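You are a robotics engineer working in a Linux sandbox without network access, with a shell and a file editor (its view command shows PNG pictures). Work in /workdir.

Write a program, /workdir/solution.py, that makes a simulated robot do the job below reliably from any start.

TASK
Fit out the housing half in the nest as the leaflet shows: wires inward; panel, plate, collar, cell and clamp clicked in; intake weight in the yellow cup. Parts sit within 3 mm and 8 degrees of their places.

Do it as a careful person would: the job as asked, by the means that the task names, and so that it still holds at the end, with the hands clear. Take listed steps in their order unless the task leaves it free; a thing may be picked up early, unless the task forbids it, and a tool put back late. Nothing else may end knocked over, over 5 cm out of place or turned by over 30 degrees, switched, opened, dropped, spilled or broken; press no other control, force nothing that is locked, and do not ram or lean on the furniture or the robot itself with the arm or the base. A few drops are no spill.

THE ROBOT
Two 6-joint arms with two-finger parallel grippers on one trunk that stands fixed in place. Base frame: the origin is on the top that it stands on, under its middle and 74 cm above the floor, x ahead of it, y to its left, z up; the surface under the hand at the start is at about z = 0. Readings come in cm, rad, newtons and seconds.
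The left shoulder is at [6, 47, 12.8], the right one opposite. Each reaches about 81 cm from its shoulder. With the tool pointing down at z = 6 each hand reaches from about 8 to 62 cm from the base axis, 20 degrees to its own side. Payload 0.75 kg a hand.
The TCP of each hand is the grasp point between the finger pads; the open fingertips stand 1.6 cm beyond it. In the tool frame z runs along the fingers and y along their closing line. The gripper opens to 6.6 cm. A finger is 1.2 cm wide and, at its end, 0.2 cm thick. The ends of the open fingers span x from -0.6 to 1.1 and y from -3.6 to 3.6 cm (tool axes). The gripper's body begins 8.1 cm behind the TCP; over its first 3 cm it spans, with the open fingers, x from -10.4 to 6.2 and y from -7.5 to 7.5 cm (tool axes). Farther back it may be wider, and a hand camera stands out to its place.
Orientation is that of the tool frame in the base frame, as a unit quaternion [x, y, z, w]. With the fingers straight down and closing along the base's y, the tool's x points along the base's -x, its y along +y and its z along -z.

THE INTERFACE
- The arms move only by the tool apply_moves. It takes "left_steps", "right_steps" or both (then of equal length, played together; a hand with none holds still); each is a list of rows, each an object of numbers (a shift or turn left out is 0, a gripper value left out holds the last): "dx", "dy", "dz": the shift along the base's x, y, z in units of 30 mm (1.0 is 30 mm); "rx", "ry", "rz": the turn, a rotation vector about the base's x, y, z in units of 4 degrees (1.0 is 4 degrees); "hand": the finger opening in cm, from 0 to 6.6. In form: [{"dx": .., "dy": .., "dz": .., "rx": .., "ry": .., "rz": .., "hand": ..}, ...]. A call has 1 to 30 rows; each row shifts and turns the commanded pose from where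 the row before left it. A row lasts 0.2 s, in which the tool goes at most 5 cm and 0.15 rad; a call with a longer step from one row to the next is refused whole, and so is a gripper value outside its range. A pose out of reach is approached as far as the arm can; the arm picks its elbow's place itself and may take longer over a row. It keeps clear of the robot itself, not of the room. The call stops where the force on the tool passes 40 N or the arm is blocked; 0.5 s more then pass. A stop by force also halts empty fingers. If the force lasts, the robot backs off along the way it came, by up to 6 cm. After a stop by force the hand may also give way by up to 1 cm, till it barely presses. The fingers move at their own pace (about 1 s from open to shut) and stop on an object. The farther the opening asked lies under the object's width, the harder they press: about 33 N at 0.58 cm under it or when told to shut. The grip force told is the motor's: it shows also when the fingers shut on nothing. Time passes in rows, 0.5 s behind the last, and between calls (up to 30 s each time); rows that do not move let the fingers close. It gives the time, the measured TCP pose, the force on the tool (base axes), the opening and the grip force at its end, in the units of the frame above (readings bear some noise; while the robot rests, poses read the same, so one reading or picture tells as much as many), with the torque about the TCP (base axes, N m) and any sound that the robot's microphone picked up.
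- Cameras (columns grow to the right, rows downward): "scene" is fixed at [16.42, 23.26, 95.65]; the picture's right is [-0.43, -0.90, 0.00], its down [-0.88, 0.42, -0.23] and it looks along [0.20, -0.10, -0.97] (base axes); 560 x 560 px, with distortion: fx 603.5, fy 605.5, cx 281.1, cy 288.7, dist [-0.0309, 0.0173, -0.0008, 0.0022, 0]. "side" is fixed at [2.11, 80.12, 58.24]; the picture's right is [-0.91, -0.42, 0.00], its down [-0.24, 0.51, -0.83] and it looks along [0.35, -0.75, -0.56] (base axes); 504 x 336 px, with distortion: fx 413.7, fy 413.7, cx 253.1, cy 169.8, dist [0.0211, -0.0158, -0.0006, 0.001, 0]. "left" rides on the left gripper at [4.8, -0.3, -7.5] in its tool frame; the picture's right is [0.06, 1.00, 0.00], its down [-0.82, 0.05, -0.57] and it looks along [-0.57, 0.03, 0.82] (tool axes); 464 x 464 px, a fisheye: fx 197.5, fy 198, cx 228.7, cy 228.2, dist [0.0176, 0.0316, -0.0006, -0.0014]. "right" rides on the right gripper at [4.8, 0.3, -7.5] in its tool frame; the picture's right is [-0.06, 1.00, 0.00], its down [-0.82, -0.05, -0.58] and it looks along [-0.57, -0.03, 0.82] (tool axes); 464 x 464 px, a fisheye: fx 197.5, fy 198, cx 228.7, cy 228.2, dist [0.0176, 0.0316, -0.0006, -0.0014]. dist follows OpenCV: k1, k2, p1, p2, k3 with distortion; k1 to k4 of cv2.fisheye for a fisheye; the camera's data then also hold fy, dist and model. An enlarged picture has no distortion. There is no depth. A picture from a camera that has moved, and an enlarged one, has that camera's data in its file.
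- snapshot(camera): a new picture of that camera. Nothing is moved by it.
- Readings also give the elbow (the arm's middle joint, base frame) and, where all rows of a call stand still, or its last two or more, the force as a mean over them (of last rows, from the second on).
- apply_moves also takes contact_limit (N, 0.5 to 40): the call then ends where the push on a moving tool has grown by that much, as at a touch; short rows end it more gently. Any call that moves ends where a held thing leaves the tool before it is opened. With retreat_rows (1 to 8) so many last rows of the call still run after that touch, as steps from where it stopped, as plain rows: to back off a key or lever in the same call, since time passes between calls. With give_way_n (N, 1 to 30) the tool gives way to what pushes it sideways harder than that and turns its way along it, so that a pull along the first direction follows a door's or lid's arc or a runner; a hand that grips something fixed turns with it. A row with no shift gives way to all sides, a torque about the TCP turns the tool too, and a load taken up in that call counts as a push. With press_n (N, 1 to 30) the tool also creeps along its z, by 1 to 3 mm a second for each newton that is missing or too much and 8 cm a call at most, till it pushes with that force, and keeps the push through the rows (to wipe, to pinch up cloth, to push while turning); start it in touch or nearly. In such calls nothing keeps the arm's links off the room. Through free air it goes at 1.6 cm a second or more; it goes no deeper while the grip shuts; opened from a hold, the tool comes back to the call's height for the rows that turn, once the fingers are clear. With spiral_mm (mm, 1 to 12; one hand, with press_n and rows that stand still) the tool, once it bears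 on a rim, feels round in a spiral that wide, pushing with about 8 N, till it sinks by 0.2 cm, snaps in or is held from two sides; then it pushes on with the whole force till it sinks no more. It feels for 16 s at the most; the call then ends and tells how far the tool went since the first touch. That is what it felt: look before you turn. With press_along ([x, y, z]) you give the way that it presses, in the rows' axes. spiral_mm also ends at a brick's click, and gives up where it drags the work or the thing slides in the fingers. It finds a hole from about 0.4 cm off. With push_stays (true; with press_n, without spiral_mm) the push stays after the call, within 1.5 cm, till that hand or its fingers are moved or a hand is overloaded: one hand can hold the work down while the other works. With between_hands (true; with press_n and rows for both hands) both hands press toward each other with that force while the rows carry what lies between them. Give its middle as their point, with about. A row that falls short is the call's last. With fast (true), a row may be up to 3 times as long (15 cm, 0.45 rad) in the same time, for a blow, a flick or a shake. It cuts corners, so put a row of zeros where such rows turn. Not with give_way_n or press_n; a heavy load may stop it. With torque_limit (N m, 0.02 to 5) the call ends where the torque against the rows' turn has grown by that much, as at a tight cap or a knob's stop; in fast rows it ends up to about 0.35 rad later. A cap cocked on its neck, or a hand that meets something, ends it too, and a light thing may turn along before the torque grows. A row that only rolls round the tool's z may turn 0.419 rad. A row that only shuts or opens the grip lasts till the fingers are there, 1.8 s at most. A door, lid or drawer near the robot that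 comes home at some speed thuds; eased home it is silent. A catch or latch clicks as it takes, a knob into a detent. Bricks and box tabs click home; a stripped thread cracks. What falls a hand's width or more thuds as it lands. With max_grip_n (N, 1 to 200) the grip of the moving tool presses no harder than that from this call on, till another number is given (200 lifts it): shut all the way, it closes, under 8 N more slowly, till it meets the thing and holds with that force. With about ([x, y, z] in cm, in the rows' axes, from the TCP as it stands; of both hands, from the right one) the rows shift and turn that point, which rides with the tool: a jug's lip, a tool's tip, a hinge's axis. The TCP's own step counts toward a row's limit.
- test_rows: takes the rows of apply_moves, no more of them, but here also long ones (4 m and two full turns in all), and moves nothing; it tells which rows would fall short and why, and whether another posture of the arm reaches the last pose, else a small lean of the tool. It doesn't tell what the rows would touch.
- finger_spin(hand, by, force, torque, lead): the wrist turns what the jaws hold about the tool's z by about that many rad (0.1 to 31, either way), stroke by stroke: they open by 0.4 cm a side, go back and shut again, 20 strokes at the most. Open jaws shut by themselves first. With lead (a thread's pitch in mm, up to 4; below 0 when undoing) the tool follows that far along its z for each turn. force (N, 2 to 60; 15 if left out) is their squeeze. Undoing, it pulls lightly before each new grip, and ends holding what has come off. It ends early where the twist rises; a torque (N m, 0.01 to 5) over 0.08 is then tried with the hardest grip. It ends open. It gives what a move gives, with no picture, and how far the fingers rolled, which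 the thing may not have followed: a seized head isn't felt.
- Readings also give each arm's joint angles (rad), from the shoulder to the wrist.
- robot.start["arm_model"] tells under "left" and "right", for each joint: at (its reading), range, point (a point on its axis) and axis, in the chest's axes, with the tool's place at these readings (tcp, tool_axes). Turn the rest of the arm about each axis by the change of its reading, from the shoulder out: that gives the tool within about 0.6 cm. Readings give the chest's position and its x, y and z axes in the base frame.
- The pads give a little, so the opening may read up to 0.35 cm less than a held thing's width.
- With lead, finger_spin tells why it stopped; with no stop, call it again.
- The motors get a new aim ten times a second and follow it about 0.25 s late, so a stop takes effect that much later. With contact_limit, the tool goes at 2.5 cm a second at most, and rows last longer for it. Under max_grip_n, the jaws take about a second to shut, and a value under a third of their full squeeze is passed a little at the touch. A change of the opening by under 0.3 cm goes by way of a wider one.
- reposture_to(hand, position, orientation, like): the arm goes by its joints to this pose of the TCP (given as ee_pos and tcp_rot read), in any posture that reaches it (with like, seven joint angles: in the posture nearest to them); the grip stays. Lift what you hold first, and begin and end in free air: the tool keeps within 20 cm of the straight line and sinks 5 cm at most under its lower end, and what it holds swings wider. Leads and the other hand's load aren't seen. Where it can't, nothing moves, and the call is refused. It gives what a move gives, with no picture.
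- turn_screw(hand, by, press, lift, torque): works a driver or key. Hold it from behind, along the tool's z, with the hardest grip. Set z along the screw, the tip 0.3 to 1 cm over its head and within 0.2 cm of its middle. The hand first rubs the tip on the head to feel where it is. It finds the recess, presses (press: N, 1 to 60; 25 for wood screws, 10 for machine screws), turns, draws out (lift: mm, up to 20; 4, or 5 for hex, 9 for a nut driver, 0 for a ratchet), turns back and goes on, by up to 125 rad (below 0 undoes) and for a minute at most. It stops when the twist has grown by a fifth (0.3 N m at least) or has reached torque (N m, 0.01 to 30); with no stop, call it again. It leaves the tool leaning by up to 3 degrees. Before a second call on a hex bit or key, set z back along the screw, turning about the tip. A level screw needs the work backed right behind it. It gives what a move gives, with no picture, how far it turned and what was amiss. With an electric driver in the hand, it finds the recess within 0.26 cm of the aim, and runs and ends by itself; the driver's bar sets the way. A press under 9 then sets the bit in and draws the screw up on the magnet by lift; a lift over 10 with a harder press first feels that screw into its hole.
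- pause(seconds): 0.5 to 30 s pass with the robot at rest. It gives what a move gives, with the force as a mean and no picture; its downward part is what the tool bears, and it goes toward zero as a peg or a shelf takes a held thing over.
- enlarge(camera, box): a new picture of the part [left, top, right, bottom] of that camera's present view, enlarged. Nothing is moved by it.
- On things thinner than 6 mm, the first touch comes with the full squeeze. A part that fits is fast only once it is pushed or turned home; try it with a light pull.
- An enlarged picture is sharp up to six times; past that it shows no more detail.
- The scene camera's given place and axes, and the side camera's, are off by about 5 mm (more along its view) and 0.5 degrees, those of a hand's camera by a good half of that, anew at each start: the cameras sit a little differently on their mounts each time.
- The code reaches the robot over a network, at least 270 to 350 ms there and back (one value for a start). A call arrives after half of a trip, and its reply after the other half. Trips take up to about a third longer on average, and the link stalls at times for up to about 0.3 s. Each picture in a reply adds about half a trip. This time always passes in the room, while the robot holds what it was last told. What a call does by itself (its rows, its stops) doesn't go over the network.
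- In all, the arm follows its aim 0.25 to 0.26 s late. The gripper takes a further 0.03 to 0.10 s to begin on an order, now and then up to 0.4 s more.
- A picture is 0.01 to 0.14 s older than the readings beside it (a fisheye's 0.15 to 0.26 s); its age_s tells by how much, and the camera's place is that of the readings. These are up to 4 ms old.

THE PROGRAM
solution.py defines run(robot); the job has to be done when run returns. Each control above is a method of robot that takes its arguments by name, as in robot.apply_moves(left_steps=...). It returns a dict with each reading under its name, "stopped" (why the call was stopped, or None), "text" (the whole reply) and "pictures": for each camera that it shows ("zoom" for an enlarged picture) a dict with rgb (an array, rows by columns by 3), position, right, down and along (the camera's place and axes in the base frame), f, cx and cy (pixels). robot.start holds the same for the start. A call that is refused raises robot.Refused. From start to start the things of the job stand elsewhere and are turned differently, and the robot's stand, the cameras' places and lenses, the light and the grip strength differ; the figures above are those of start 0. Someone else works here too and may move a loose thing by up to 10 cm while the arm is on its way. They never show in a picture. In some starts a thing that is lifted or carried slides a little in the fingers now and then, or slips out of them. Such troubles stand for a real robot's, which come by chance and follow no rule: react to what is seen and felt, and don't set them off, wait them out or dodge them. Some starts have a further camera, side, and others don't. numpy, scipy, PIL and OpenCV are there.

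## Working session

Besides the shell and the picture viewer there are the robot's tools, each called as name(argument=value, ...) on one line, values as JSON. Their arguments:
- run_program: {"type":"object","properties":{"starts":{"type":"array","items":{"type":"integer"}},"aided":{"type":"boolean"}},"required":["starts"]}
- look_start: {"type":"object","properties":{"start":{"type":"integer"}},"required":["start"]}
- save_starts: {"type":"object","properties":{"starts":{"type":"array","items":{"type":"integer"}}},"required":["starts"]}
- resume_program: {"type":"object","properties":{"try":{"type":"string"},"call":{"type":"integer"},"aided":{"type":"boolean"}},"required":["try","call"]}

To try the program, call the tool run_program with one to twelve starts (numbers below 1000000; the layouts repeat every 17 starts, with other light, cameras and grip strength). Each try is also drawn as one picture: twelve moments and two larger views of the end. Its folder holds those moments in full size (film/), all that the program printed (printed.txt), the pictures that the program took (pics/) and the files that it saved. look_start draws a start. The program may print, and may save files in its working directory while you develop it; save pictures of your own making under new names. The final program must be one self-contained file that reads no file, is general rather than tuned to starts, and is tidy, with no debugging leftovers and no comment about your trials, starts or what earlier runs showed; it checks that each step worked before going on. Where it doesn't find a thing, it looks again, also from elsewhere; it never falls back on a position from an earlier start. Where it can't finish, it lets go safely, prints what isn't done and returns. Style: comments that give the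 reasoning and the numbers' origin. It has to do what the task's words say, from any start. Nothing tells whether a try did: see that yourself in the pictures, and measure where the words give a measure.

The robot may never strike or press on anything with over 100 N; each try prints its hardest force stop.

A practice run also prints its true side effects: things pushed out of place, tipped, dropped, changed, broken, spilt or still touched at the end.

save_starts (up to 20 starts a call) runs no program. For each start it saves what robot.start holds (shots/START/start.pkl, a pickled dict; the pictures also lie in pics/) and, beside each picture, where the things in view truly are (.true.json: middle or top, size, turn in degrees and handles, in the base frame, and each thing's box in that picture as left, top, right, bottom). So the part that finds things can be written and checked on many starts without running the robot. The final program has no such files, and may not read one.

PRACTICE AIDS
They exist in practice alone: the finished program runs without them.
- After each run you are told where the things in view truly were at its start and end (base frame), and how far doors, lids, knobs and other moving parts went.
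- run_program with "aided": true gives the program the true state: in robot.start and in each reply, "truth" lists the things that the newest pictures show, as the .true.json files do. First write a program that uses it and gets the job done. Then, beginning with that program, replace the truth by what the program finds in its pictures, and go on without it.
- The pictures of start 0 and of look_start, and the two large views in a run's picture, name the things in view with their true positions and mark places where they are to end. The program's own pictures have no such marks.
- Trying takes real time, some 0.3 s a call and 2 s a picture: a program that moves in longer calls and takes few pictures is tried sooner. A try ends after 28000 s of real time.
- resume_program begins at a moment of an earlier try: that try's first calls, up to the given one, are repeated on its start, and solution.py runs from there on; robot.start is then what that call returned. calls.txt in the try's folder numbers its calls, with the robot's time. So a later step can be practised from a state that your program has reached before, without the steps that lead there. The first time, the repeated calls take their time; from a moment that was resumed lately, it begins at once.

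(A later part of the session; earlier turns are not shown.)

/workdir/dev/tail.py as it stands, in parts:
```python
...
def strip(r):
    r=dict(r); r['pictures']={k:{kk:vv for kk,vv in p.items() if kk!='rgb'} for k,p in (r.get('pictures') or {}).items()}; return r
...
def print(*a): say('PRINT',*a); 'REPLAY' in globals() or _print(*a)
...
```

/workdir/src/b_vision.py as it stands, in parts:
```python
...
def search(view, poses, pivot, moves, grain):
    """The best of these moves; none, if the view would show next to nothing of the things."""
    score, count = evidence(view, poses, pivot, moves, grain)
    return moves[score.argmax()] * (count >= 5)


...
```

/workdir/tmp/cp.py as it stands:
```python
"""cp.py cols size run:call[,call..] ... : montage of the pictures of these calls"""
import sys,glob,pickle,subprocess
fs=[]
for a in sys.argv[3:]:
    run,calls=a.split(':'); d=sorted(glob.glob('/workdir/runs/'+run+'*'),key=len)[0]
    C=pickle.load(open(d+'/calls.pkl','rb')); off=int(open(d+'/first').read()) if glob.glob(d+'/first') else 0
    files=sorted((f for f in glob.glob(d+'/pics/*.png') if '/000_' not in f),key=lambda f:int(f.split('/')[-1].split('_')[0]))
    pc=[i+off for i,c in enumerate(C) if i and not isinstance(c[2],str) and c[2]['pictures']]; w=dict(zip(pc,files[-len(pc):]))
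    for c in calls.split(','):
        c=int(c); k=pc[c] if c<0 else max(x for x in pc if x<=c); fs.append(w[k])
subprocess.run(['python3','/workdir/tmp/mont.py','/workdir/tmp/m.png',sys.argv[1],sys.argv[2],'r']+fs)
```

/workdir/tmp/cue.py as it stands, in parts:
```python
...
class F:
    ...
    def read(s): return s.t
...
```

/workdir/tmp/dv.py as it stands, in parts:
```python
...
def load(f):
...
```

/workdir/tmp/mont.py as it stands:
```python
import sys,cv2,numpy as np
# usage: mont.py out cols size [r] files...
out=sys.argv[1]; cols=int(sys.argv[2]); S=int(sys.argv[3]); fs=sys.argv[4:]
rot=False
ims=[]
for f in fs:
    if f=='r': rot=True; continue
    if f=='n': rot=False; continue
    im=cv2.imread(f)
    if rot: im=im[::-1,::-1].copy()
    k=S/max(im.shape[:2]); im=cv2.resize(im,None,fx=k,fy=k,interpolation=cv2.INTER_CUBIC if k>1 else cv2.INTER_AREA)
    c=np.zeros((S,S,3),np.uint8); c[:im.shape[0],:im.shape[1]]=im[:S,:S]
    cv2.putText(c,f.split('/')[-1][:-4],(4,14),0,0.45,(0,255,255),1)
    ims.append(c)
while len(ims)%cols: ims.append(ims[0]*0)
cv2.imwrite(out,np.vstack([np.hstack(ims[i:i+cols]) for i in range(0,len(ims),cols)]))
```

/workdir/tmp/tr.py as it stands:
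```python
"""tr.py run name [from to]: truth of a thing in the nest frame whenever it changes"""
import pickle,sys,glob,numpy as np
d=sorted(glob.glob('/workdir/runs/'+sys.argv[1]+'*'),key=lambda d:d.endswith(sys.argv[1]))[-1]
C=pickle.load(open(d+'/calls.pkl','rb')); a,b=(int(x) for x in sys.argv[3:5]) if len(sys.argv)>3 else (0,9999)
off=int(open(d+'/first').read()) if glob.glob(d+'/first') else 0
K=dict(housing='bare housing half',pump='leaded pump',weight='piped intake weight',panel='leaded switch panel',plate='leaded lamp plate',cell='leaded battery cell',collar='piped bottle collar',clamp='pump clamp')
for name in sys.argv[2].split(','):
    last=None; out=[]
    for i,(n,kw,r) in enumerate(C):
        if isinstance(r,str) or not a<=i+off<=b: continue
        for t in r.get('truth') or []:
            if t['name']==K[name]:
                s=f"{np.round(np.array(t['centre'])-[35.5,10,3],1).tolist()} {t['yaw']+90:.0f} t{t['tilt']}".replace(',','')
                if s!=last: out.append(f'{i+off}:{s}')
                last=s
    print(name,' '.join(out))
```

```bash
cd /workdir && python3 tmp/cp.py 3 500 041_start210:194,198,205,220 041_start206:-1,-2; grep -n "STEP\|PRINT\|press" runs/041_start206/log.txt | cut -c1-120 | tail -24; python3 tmp/tr.py 029_start5 panel,plate,cell,collar,clamp 230 240 | cut -c1-400
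```

```text
93:125 STEP seat_housing
95:126 STEP seat_clamp
123:150 press 9 True off [-0.14 -0.01  0.06]
125:152 STEP seat_housing
127:153 STEP seat_weight
147:178 STEP seat_panel
164:203 press 9 False off [0.04 0.01 0.32]
165:204 press 14 False off [0.04 0.05 0.3 ]
166:204 PRINT seat_panel: the panel did not click in
176:219 press 9 False off [-0.01  0.04  0.33]
177:220 press 14 False off [ 0.11 -0.01  0.28]
178:220 PRINT seat_panel: the panel did not click in
188:235 press 9 False off [-0.12  0.03  0.26]
189:236 press 14 False off [-0.1   0.01  0.24]
190:236 PRINT seat_panel: the panel did not click in
201:250 press 1 False off [ 0.2  -0.22  0.89]
203:252 press 1 False off [-0.02 -0.04  0.41]
247:307 press 9 True off [0.03 0.14 0.13]
249:309 STEP seat_plate
269:337 press 9 True off [0.01 0.04 0.28]
271:339 STEP inspect
273:344 PRINT faults []
274:344 STEP finish
275:344 PRINT Done.
panel 230:[0.2 9.3 0.0] -1 t0 231:[0.2 9.4 0.0] -1 t0 232:[0.1 9.4 0.0] -1 t0 233:[-0.1 9.5 0.3] 1 t0 235:[-0.1 9.5 0.1] 1 t0 236:[-0.1 9.5 0.3] 1 t0 237:[0.0 9.5 0.0] 1 t0 238:[-0.2 10.3 0.8] 3 t0
plate 230:[-0.4 -9.5 0.0] -1 t0 231:[-0.3 -9.5 0.0] -1 t0 232:[-0.5 -9.5 0.0] -1 t0 233:[-0.1 -9.4 0.3] 1 t0 235:[-0.1 -9.4 0.1] 1 t0 236:[0.0 -9.4 0.3] 1 t0 237:[0.0 -9.4 0.0] 1 t0
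cell 230:[-9.7 8.5 -0.4] -1 t3 232:[-9.8 8.6 -0.3] -1 t3 233:[-10.0 8.3 -0.1] 1 t3 235:[-10.0 8.3 -0.2] 0 t3 236:[-10.0 8.3 -0.1] 1 t3 237:[-9.9 8.3 -0.4] 1 t3
collar 230:[-2.7 -5.7 0.0] 0 t0 232:[-2.8 -5.7 0.0] -1 t0 233:[-2.5 -5.7 0.2] 1 t0 235:[-2.5 -5.7 0.1] 1 t0 236:[-2.5 -5.7 0.3] 1 t0 237:[-2.4 -5.7 0.0] 1 t0
clamp 230:[0.0 1.3 0.4] -2 t0 231:[0.0 1.3 0.4] -1 t0 232:[-0.1 1.4 0.4] -2 t0 233:[-0.1 1.4 0.6] 0 t0 235:[-0.1 1.4 0.5] 0 t0 236:[-0.1 1.4 0.7] 0 t0 237:[0.0 1.4 0.4] 0 t0
```

View /workdir/tmp/m.png

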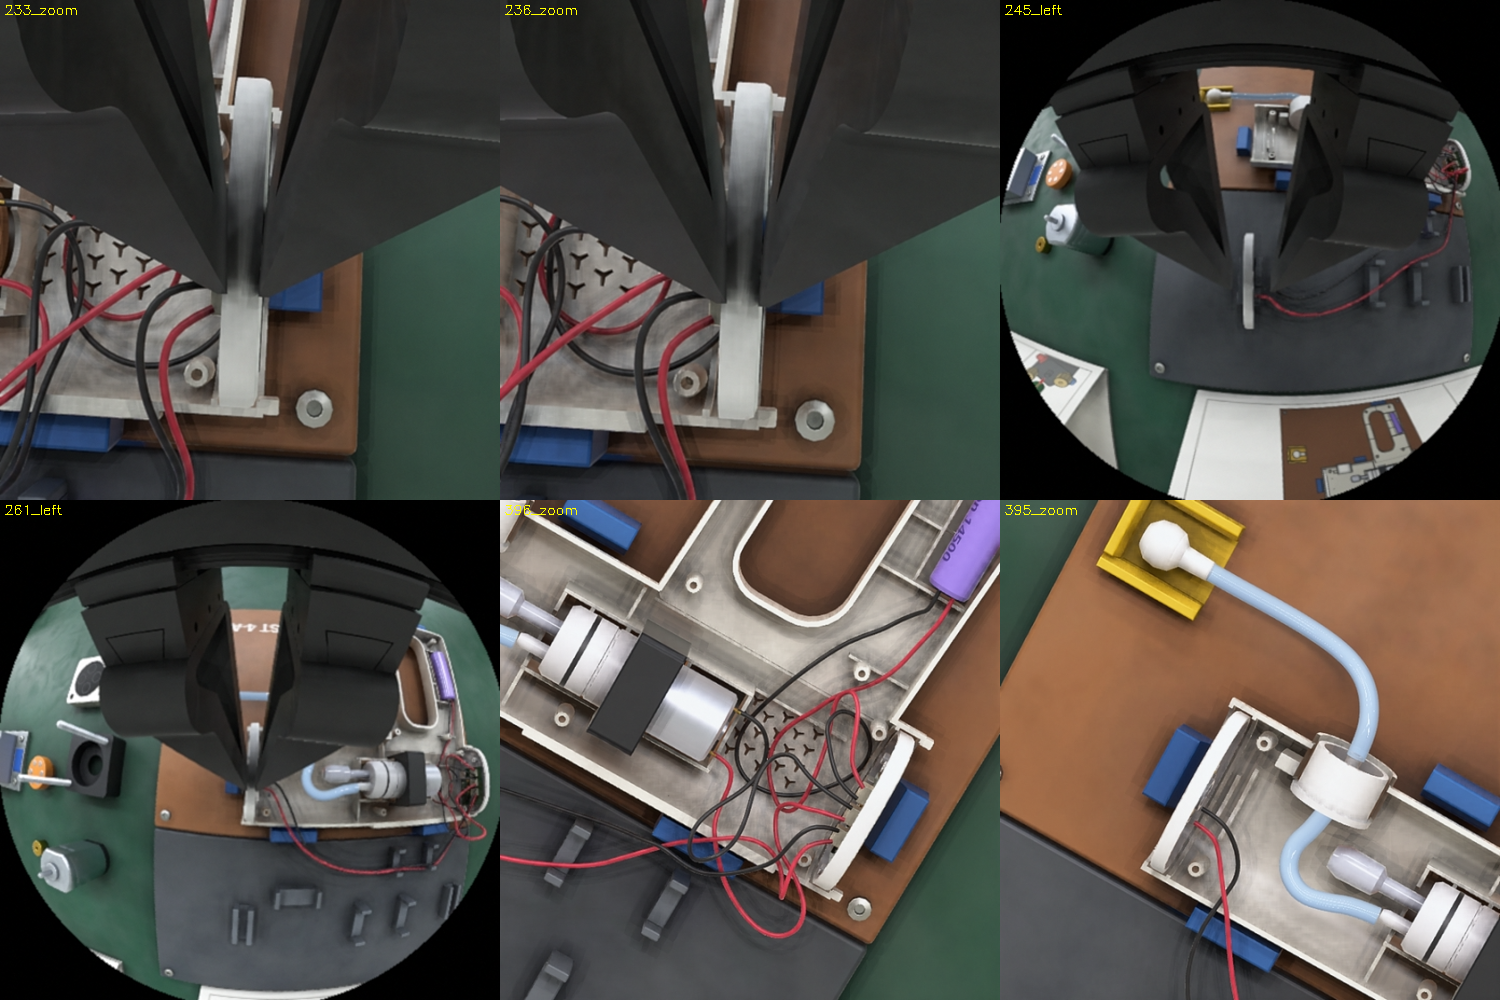

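```bash
cd /workdir && ./LL 041_start206 186 240 | grep -v settle; python3 tmp/tr.py 041_start206 panel,housing 198 240 | cut -c1-700; python3 tmp/cp.py 3 500 041_start206:196,199,202,211,214,217; python3 - <<'EOF'
import glob,re
for f in sorted(glob.glob('/workdir/runs/0[34]*/log.txt')):
    L=open(f).read().split('\n'); on=False; out=[]
    for l in L:
        if 'STEP' in l: on='seat_panel' in l
        if on and re.search(r'press (9|14)',l): m=re.search(r'press (\d+) (\w+) off \[(.*?)\]',l); out.append(f"{m[1]}{m[2][0]}({float(m[3].split()[2]):.2f})")
        if 'pop' in l: out.append('POP')
    if out and f>'/workdir/runs/034': print(f.split('/')[3][:3]+'_'+f.split('start')[1][:3].strip('/l'),' '.join(out),end=' | ')
EOF
```

```text
186 fit 89 v2 h0.67[0.06 -0.06 -0.15] panel 0.83/155 [10.96 9.39 -0.02 0.01 0.01 -1.81] n0.64
188 fingers left 0 -> 0.47 tip [11.42 9.37 1.1 -0.19 24.94 178.08]
193 fit 91 v2 h0.73[0.02 -0.06 -0.17] panel 0.58/38 [-2.28 11.29 3.58 -0.02 -0.58 -0.28] n0.80
193 fit 92 v2 h0.74[0.02 -0.06 -0.17] panel 0.98/54 [-2.61 11.29 3.59 -0.09 -7.18 -0.42] n0.80
196 fit 94 v2 h0.82[0.03 -0.04 -0.27] panel 0.82/47 [-0.05 9.31 1.83 0.15 0.48 -0.22] n0.80
199 fit 96 v2 h0.84[0.04 -0.04 -0.38] panel 0.91/52 [-0.02 9.26 1.01 0.01 0.2 -0.37] n0.81
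203 press 9 False off [0.04 0.01 0.32]
204 press 14 False off [0.04 0.05 0.3]
204 PRINT seat_panel: the panel did not click in
205 fingers left 0 -> 0.46 tip [1.03 9.48 1.3 0.38 18.28 -179.78]
210 fit 98 v2 h0.68[0 0.09 0] panel 0.98/56 [-2.35 11.2 2.99 -0.49 -0.28 -0.4] n0.79
214 fit 100 v2 h0.83[0.01 0.12 0.01] panel 0.82/47 [-0.16 9.34 2.16 0.08 0.24 -0.1] n0.74
217 fit 102 v2 h0.85[0.01 0.06 -0.18] panel 0.96/55 [-0.05 9.49 1.02 -0.12 -0.02 -0.02] n0.79
219 press 9 False off [-0.01 0.04 0.33]
220 press 14 False off [0.11 -0.01 0.28]
220 PRINT seat_panel: the panel did not click in
221 fingers left 0 -> 0.46 tip [1.06 9.52 1.26 0.39 18.53 -179.75]
226 fit 104 v2 h0.68[-0.02 0.09 -0.12] panel 0.95/57 [-2.45 11.32 3.03 -0.42 -0.3 -0.39] n0.77
230 fit 106 v2 h0.83[-0.03 0.1 -0.07] panel 0.72/41 [-0.06 9.44 1.73 0.08 0.43 -0.12] n0.76
233 fit 108 v2 h0.87[-0.02 0.08 -0.17] panel 0.89/51 [-0.03 9.47 1.04 0.14 -0.1 -0.19] n0.73
235 press 9 False off [-0.12 0.03 0.26]
236 press 14 False off [-0.1 0.01 0.24]
236 PRINT seat_panel: the panel did not click in
237 fingers left 0 -> 0.47 tip [0.78 9.56 1.23 0.26 18.18 -179.69]
panel 198:[0.0 9.2 0.9] 0 t11 200:[0.2 9.2 0.5] 0 t11 201:[0.1 9.3 0.3] 0 t11 202:[0.0 9.3 0.3] 0 t11 203:[0.1 9.2 0.1] 0 t11 204:[0.1 9.2 0.1] 0 t10 206:[-0.1 9.5 2.2] 0 t11 207:[-2.4 11.1 2.9] 0 t10 211:[-0.2 9.2 2.0] 0 t10 215:[-0.1 9.4 0.9] 0 t10 218:[0.0 9.3 0.4] 0 t10 219:[0.0 9.3 0.1] 0 t10 220:[0.1 9.3 0.1] 0 t8 221:[0.2 9.3 0.1] 0 t8 222:[0.0 9.4 2.2] 0 t9 223:[-2.5 11.2 2.9] 0 t9 227:[0.0 9.3 1.6] 0 t9 231:[0.0 9.4 0.9] 0 t8 234:[0.0 9.3 0.4] 0 t9 235:[-0.1 9.3 0.1] 0 t7 238:[-0.2 9.5 3.1] 0 t7 239:[11.2 9.3 1.8] 0 t7
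housing 198:[-5.9 0.0 -1.0] 0 t0 200:[-5.9 0.0 -1.0] -1 t0 202:[-5.9 0.0 -1.0] 0 t0 203:[-5.9 0.0 -1.0] -1 t0 206:[-6.0 0.1 -1.0] 0 t0 215:[-6.0 0.0 -1.0] 0 t0 218:[-5.9 0.0 -1.0] 0 t0 220:[-5.9 0.0 -1.0] -1 t0 221:[-5.8 0.0 -1.0] -1 t0 222:[-6.0 0.1 -1.0] 0 t0 235:[-6.0 0.0 -1.0] 0 t0 238:[-6.0 0.1 -1.0] 0 t0
035_102 9T(0.11) | 035_103 9T(0.05) | 035_105 9T(0.16) | 035_106 9T(0.12) | 035_107 9F(0.22) 14T(0.13) POP 9T(0.22) | 035_108 9T(0.16) | 035_110 9T(0.13) | 035_111 9T(0.08) | 035_112 9T(0.14) | 040_120 9T(0.05) | 040_121 9T(0.11) | 040_122 9T(0.03) | 040_125 9T(0.08) | 040_126 9T(0.17) POP 9T(0.22) POP 9F(0.45) 14F(0.37) 9F(0.14) 14F(0.12) 9F(0.26) 14F(0.08) 9T(0.13) | 040_128 9T(0.11) | 040_129 9T(0.16) | 040_131 9T(0.09) | 041_200 9T(0.19) | 041_201 9T(0.11) | 041_202 9T(0.10) | 041_203 9T(0.16) | 041_204 9T(0.04) | 041_205 9T(0.05) | 041_206 9F(0.32) 14F(0.30) 9F(0.33) 14F(0.28) 9F(0.26) 14F(0.24) 9T(0.13) | 041_207 9T(0.12) | 041_208 9T(0.06) | 041_209 9T(0.14) | 041_210 9T(0.08) POP | 041_211 9T(0.23) | 
```

View /workdir/tmp/m.png

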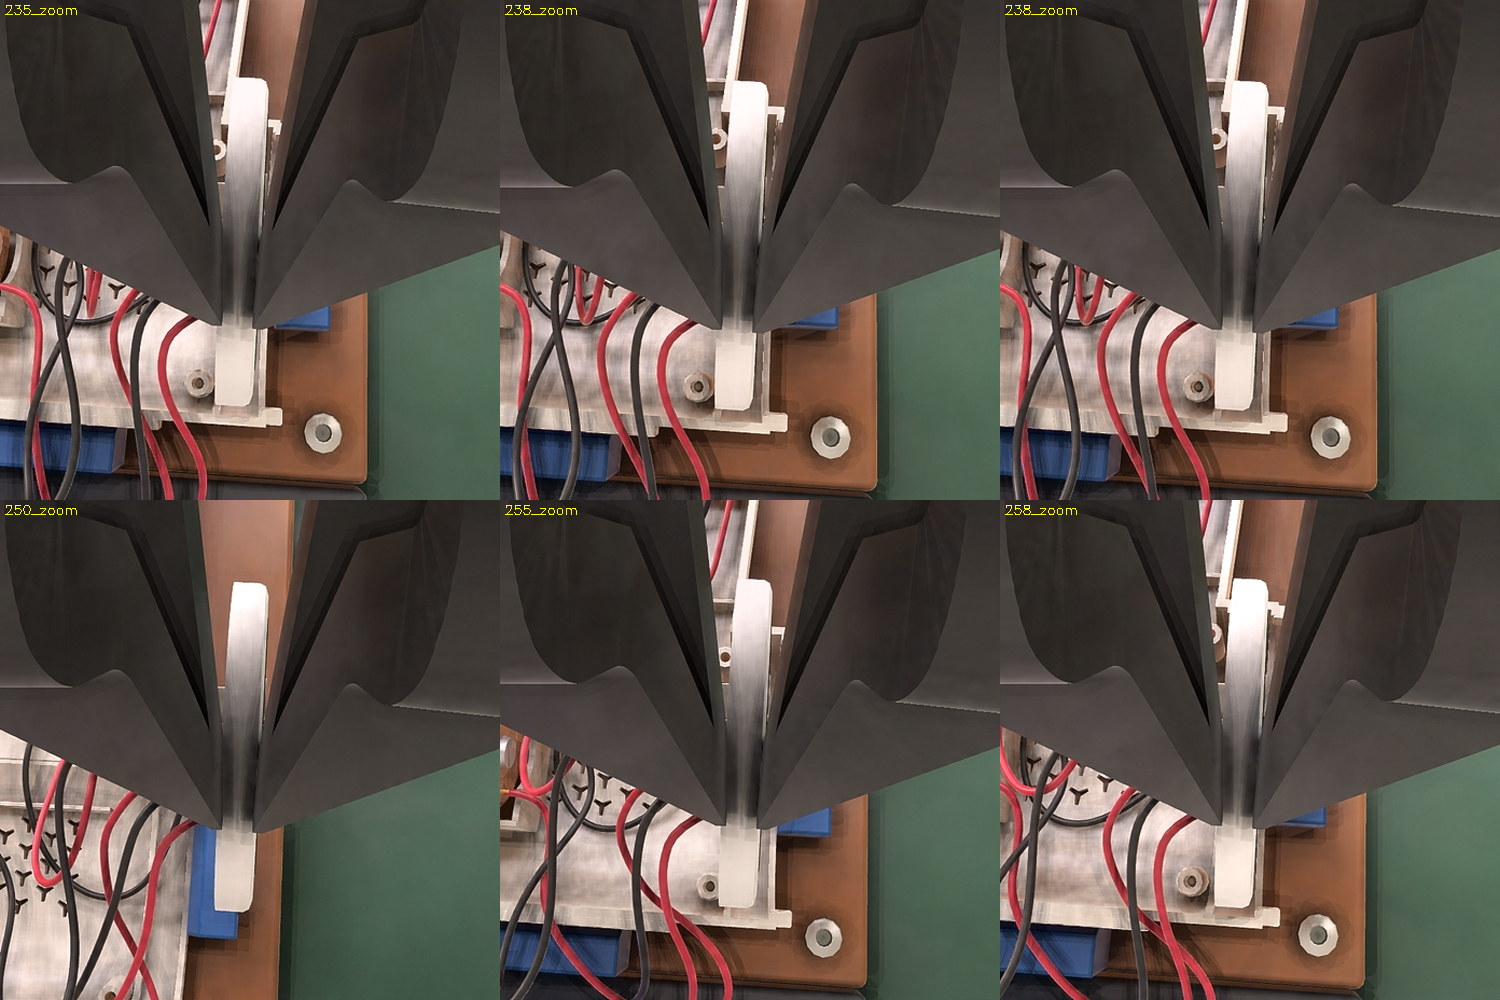

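```bash
cd /workdir && cat tmp/tr.py; python3 tmp/tr.py 041_start206 panel 0 198 | cut -c1-700;  ./LL 041_start206 178 194; python3 - <<'EOF'
import pickle
C=pickle.load(open('/workdir/runs/041_start206/calls.pkl','rb'))
for i in (186,193,199):
    print(i,[t for t in C[i][2]['truth'] if 'panel' in t['name']])
EOF
```

```text
"""tr.py run name [from to]: truth of a thing in the nest frame whenever it changes"""
import pickle,sys,glob,numpy as np
d=sorted(glob.glob('/workdir/runs/'+sys.argv[1]+'*'),key=lambda d:d.endswith(sys.argv[1]))[-1]
C=pickle.load(open(d+'/calls.pkl','rb')); a,b=(int(x) for x in sys.argv[3:5]) if len(sys.argv)>3 else (0,9999)
off=int(open(d+'/first').read()) if glob.glob(d+'/first') else 0
K=dict(housing='bare housing half',pump='leaded pump',weight='piped intake weight',panel='leaded switch panel',plate='leaded lamp plate',cell='leaded battery cell',collar='piped bottle collar',clamp='pump clamp')
for name in sys.argv[2].split(','):
    last=None; out=[]
    for i,(n,kw,r) in enumerate(C):
        if isinstance(r,str) or not a<=i+off<=b: continue
        for t in r.get('truth') or []:
            if t['name']==K[name]:
                s=f"{np.round(np.array(t['centre'])-[35.5,10,3],1).tolist()} {t['yaw']+90:.0f} t{t['tilt']}".replace(',','')
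                if s!=last: out.append(f'{i+off}:{s}')
                last=s
    print(name,' '.join(out))
panel 0:[11.2 9.4 0.0] 0 t1 73:[10.6 9.6 0.0] 0 t11 112:[10.6 9.3 0.0] -2 t5 116:[10.6 9.3 0.0] -1 t5 188:[10.7 9.3 0.0] -2 t6 189:[10.5 9.3 2.2] -2 t5 190:[-2.6 11.2 3.5] 0 t4 194:[-0.1 9.2 1.7] 0 t11 197:[0.0 9.2 0.9] 0 t11
178 fit 85 v2 h0.95[0.04 -0.07 0.02] weight 1.00/73 [-6.07 -14.17 -1.27 0 0 -0.11] n0.91
178 STEP seat_panel
183 fit 87 v2 h0.76[0.08 -0.05 -0.22] panel 0.81/149 [11.1 9.39 -0.02 0 0.01 -1.86] n0.57
184 settle 1 [-0.12 -0.05 0.16]
186 fit 89 v2 h0.67[0.06 -0.06 -0.15] panel 0.83/155 [10.96 9.39 -0.02 0.01 0.01 -1.81] n0.64
187 settle 1 [-0.02 -0.11 -0.13]
188 fingers left 0 -> 0.47 tip [11.42 9.37 1.1 -0.19 24.94 178.08]
193 fit 91 v2 h0.73[0.02 -0.06 -0.17] panel 0.58/38 [-2.28 11.29 3.58 -0.02 -0.58 -0.28] n0.80
193 fit 92 v2 h0.74[0.02 -0.06 -0.17] panel 0.98/54 [-2.61 11.29 3.59 -0.09 -7.18 -0.42] n0.80
186 [{'name': 'leaded switch panel', 'centre': [46.1, 19.3, 3.0], 'size': [0.8, 5.6, 3.4], 'yaw': -91.0, 'tilt': 5, 'foot_top_z': [1.0, 4.9]}]
193 [{'name': 'leaded switch panel', 'centre': [32.9, 21.2, 6.5], 'size': [0.8, 5.6, 3.4], 'yaw': -90.0, 'tilt': 4, 'foot_top_z': [4.6, 8.4]}]
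199 [{'name': 'leaded switch panel', 'centre': [35.5, 19.2, 3.9], 'size': [0.8, 5.6, 3.4], 'yaw': -90.0, 'tilt': 11, 'foot_top_z': [1.6, 6.1]}]
```

```bash
cd /workdir && grep -n "STEP\|PRINT\|press\|pop" runs/040_start126/log.txt | cut -c1-110 | sed -n '/seat_panel/,$p' | head -32; python3 tmp/tr.py 040_start126 panel 236 380 | cut -c1-1500; python3 tmp/tr.py 035_start107 panel 180 230 | cut -c1-900; python3 tmp/cp.py 3 500 040_start126:251,254,276,293 035_start107:195,198
```

```text
240:233 STEP seat_panel
257:256 press 9 True off [0.04 0.1  0.17] F [-1.7  3.4 -0.4]
258:257 TEXT None heard: pop
260:258 PRINT seat_panel the panel has sprung out again
276:278 press 9 True off [0.01 0.05 0.22] F [-0.7  0.   1.5]
277:279 TEXT None heard: pop
279:280 PRINT seat_panel the panel has sprung out again
294:301 press 9 False off [ 0.1  -0.06  0.45] F [ 2.  -1.1  3.9]
295:302 press 14 False off [0.05 0.   0.37] F [-0.6  1.7  0.6]
296:302 PRINT seat_panel the panel did not click in
307:314 press 1 False off [ 0.16 -0.2   0.98] F [ 0.4 -0.3  8.9]
309:316 press 1 False off [-0.01 -0.03  0.25] F [ 2.5 -2.   1.7]
338:332 PRINT seat_panel the housing is not where it should be
398:383 press 9 False off [0.16 0.17 0.14] F [ 3.9 -4.6  0.2]
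399:384 press 14 False off [0.19 0.14 0.12] F [ 2.5 -1.5 -1. ]
400:384 PRINT seat_panel the panel did not click in
411:399 press 9 False off [0.13 0.03 0.26] F [-0.1  0.2  0.7]
412:400 press 14 False off [0.24 0.14 0.08] F [ 3.4 -0.7 -1.9]
413:400 PRINT seat_panel the panel did not click in
422:412 press 1 False off [ 0.03 -0.07  0.29] F [-1.2  0.8 -0.1]
453:448 press 9 True off [0.03 0.09 0.13] F [ 0.  -1.1 -0.8]
455:450 STEP seat_plate
473:473 press 9 True off [-0.06  0.02  0.19] F [-1.  -1.9  0.9]
475:475 STEP inspect
477:480 PRINT faults []
478:480 STEP finish
479:480 PRINT Done.
panel 236:[11.3 9.4 0.0] -3 t2 243:[11.2 9.3 0.0] -3 t3 244:[11.1 9.5 2.4] -3 t3 245:[-2.4 11.3 3.6] 0 t2 247:[-2.4 11.3 3.7] 0 t2 249:[0.0 9.1 1.9] -1 t2 252:[-0.1 9.3 0.8] 0 t2 254:[-0.1 9.3 0.9] 0 t2 255:[-0.1 9.2 0.4] 0 t2 256:[0.0 9.3 0.1] 0 t1 257:[0.0 9.4 0.3] -4 t1 263:[0.0 9.4 0.3] -3 t1 264:[0.0 9.4 0.3] -3 t3 265:[-0.1 9.7 2.3] -3 t3 266:[-2.4 11.2 3.1] 0 t3 267:[-2.5 11.2 3.0] 0 t3 270:[0.0 9.4 1.8] 0 t3 274:[0.0 9.4 0.9] 0 t2 277:[0.0 9.4 0.3] 0 t2 278:[0.0 9.4 0.0] 0 t0 279:[-0.1 9.5 0.2] 1 t5 286:[-0.1 9.4 0.2] 1 t5 287:[-0.2 9.6 2.5] 1 t5 288:[-2.9 11.3 3.0] 0 t2 289:[-2.9 11.3 3.0] -1 t2 292:[0.1 9.4 1.8] -1 t11 296:[0.0 9.4 0.8] 0 t11 299:[-0.1 9.3 0.4] 0 t11 300:[0.0 9.4 0.3] 0 t11 301:[0.1 9.3 0.3] 0 t11 302:[0.1 9.3 0.2] 0 t11 303:[0.0 9.3 0.2] 0 t11 304:[-0.1 9.4 3.2] -1 t12 305:[11.3 9.1 1.9] -1 t11 307:[11.3 9.1 2.0] -1 t11 308:[11.3 9.3 1.4] 0 t11 311:[11.2 9.2 1.1] 0 t11 312:[11.2 9.3 0.9] 0 t11 313:[11.3 9.2 1.1] 0 t11 314:[11.5 9.0 0.9] 0 t11 315:[11.3 9.4 1.1] 0 t11 316:[11.3 9.4 0.1] 0 t11 317:[11.1 9.4 0.1] 1 t12 351:[10.7 9.7 0.2] 0 t23 352:[10.7 9.7 0.3] 0 t22 356:[10.7 9.7 0.2] 0 t22 357:[10.5 9.6 0.0] 0 t11 368:[10.3 9.6 0.0] -1 t11 369:[10.3 9.5 0.0] -1 t9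 370:[10.2 9.6 2.2] -1 t8 371:[-3.2 11.5 3.2] 1 t14 372:[-3.2 11.5 3.3] 1 t14 375:[-0.1 9.3 2.1] 0 t14 377:[0.0 9.3 2.1] 0 t14 378:[0.0 9.3 2.2] 0 t14 379:[-0.1 9.3 1.3] 0 t14
panel 180:[11.2 9.4 0.0] 0 t1 185:[11.2 9.3 0.0] 0 t3 186:[11.0 9.5 2.1] 0 t2 187:[-2.4 11.6 3.3] 0 t1 191:[0.1 9.5 2.0] 0 t1 194:[0.0 9.4 1.0] 0 t1 197:[-0.1 9.3 0.4] -1 t1 198:[0.0 9.5 0.4] -1 t1 199:[0.0 9.3 0.1] -1 t1 200:[0.0 9.4 0.1] 0 t0 201:[-0.1 9.5 0.2] 2 t2 202:[-0.1 9.5 0.2] 2 t3 209:[-0.3 9.7 2.4] 2 t2 210:[-2.6 11.5 2.9] 0 t2 211:[-2.6 11.6 2.9] 0 t2 214:[-0.2 9.4 1.8] 0 t3 218:[-0.2 9.6 0.8] 0 t2 221:[-0.1 9.5 0.3] 0 t2 222:[-0.1 9.4 0.0] 0 t1 223:[-0.1 9.4 0.0] 0 t0
```

View /workdir/tmp/m.png

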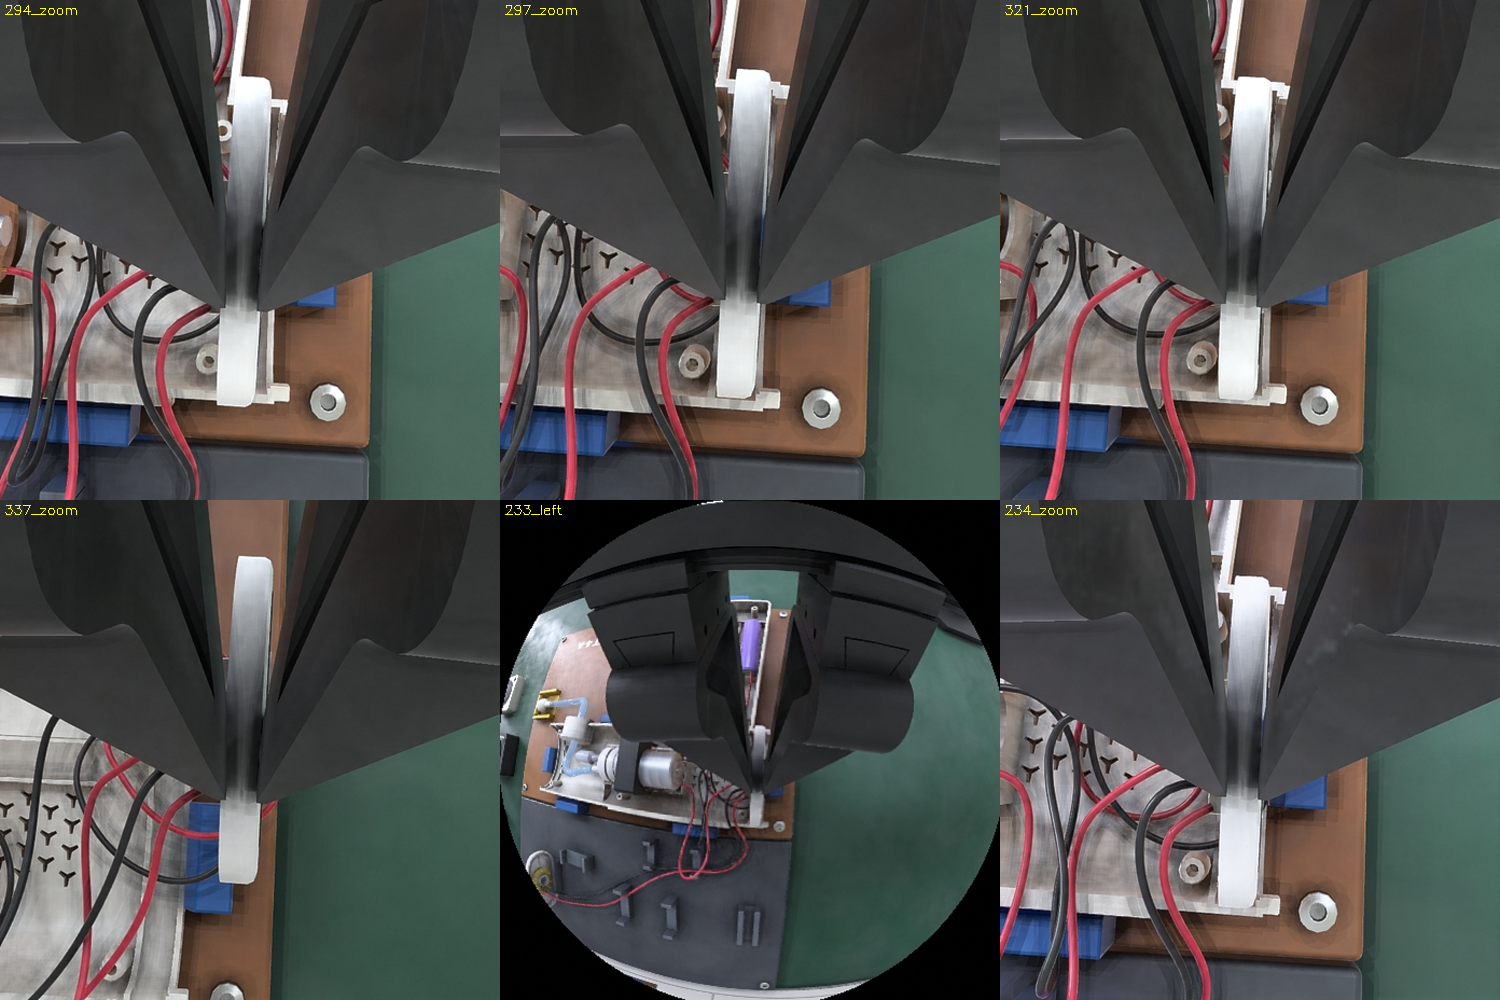

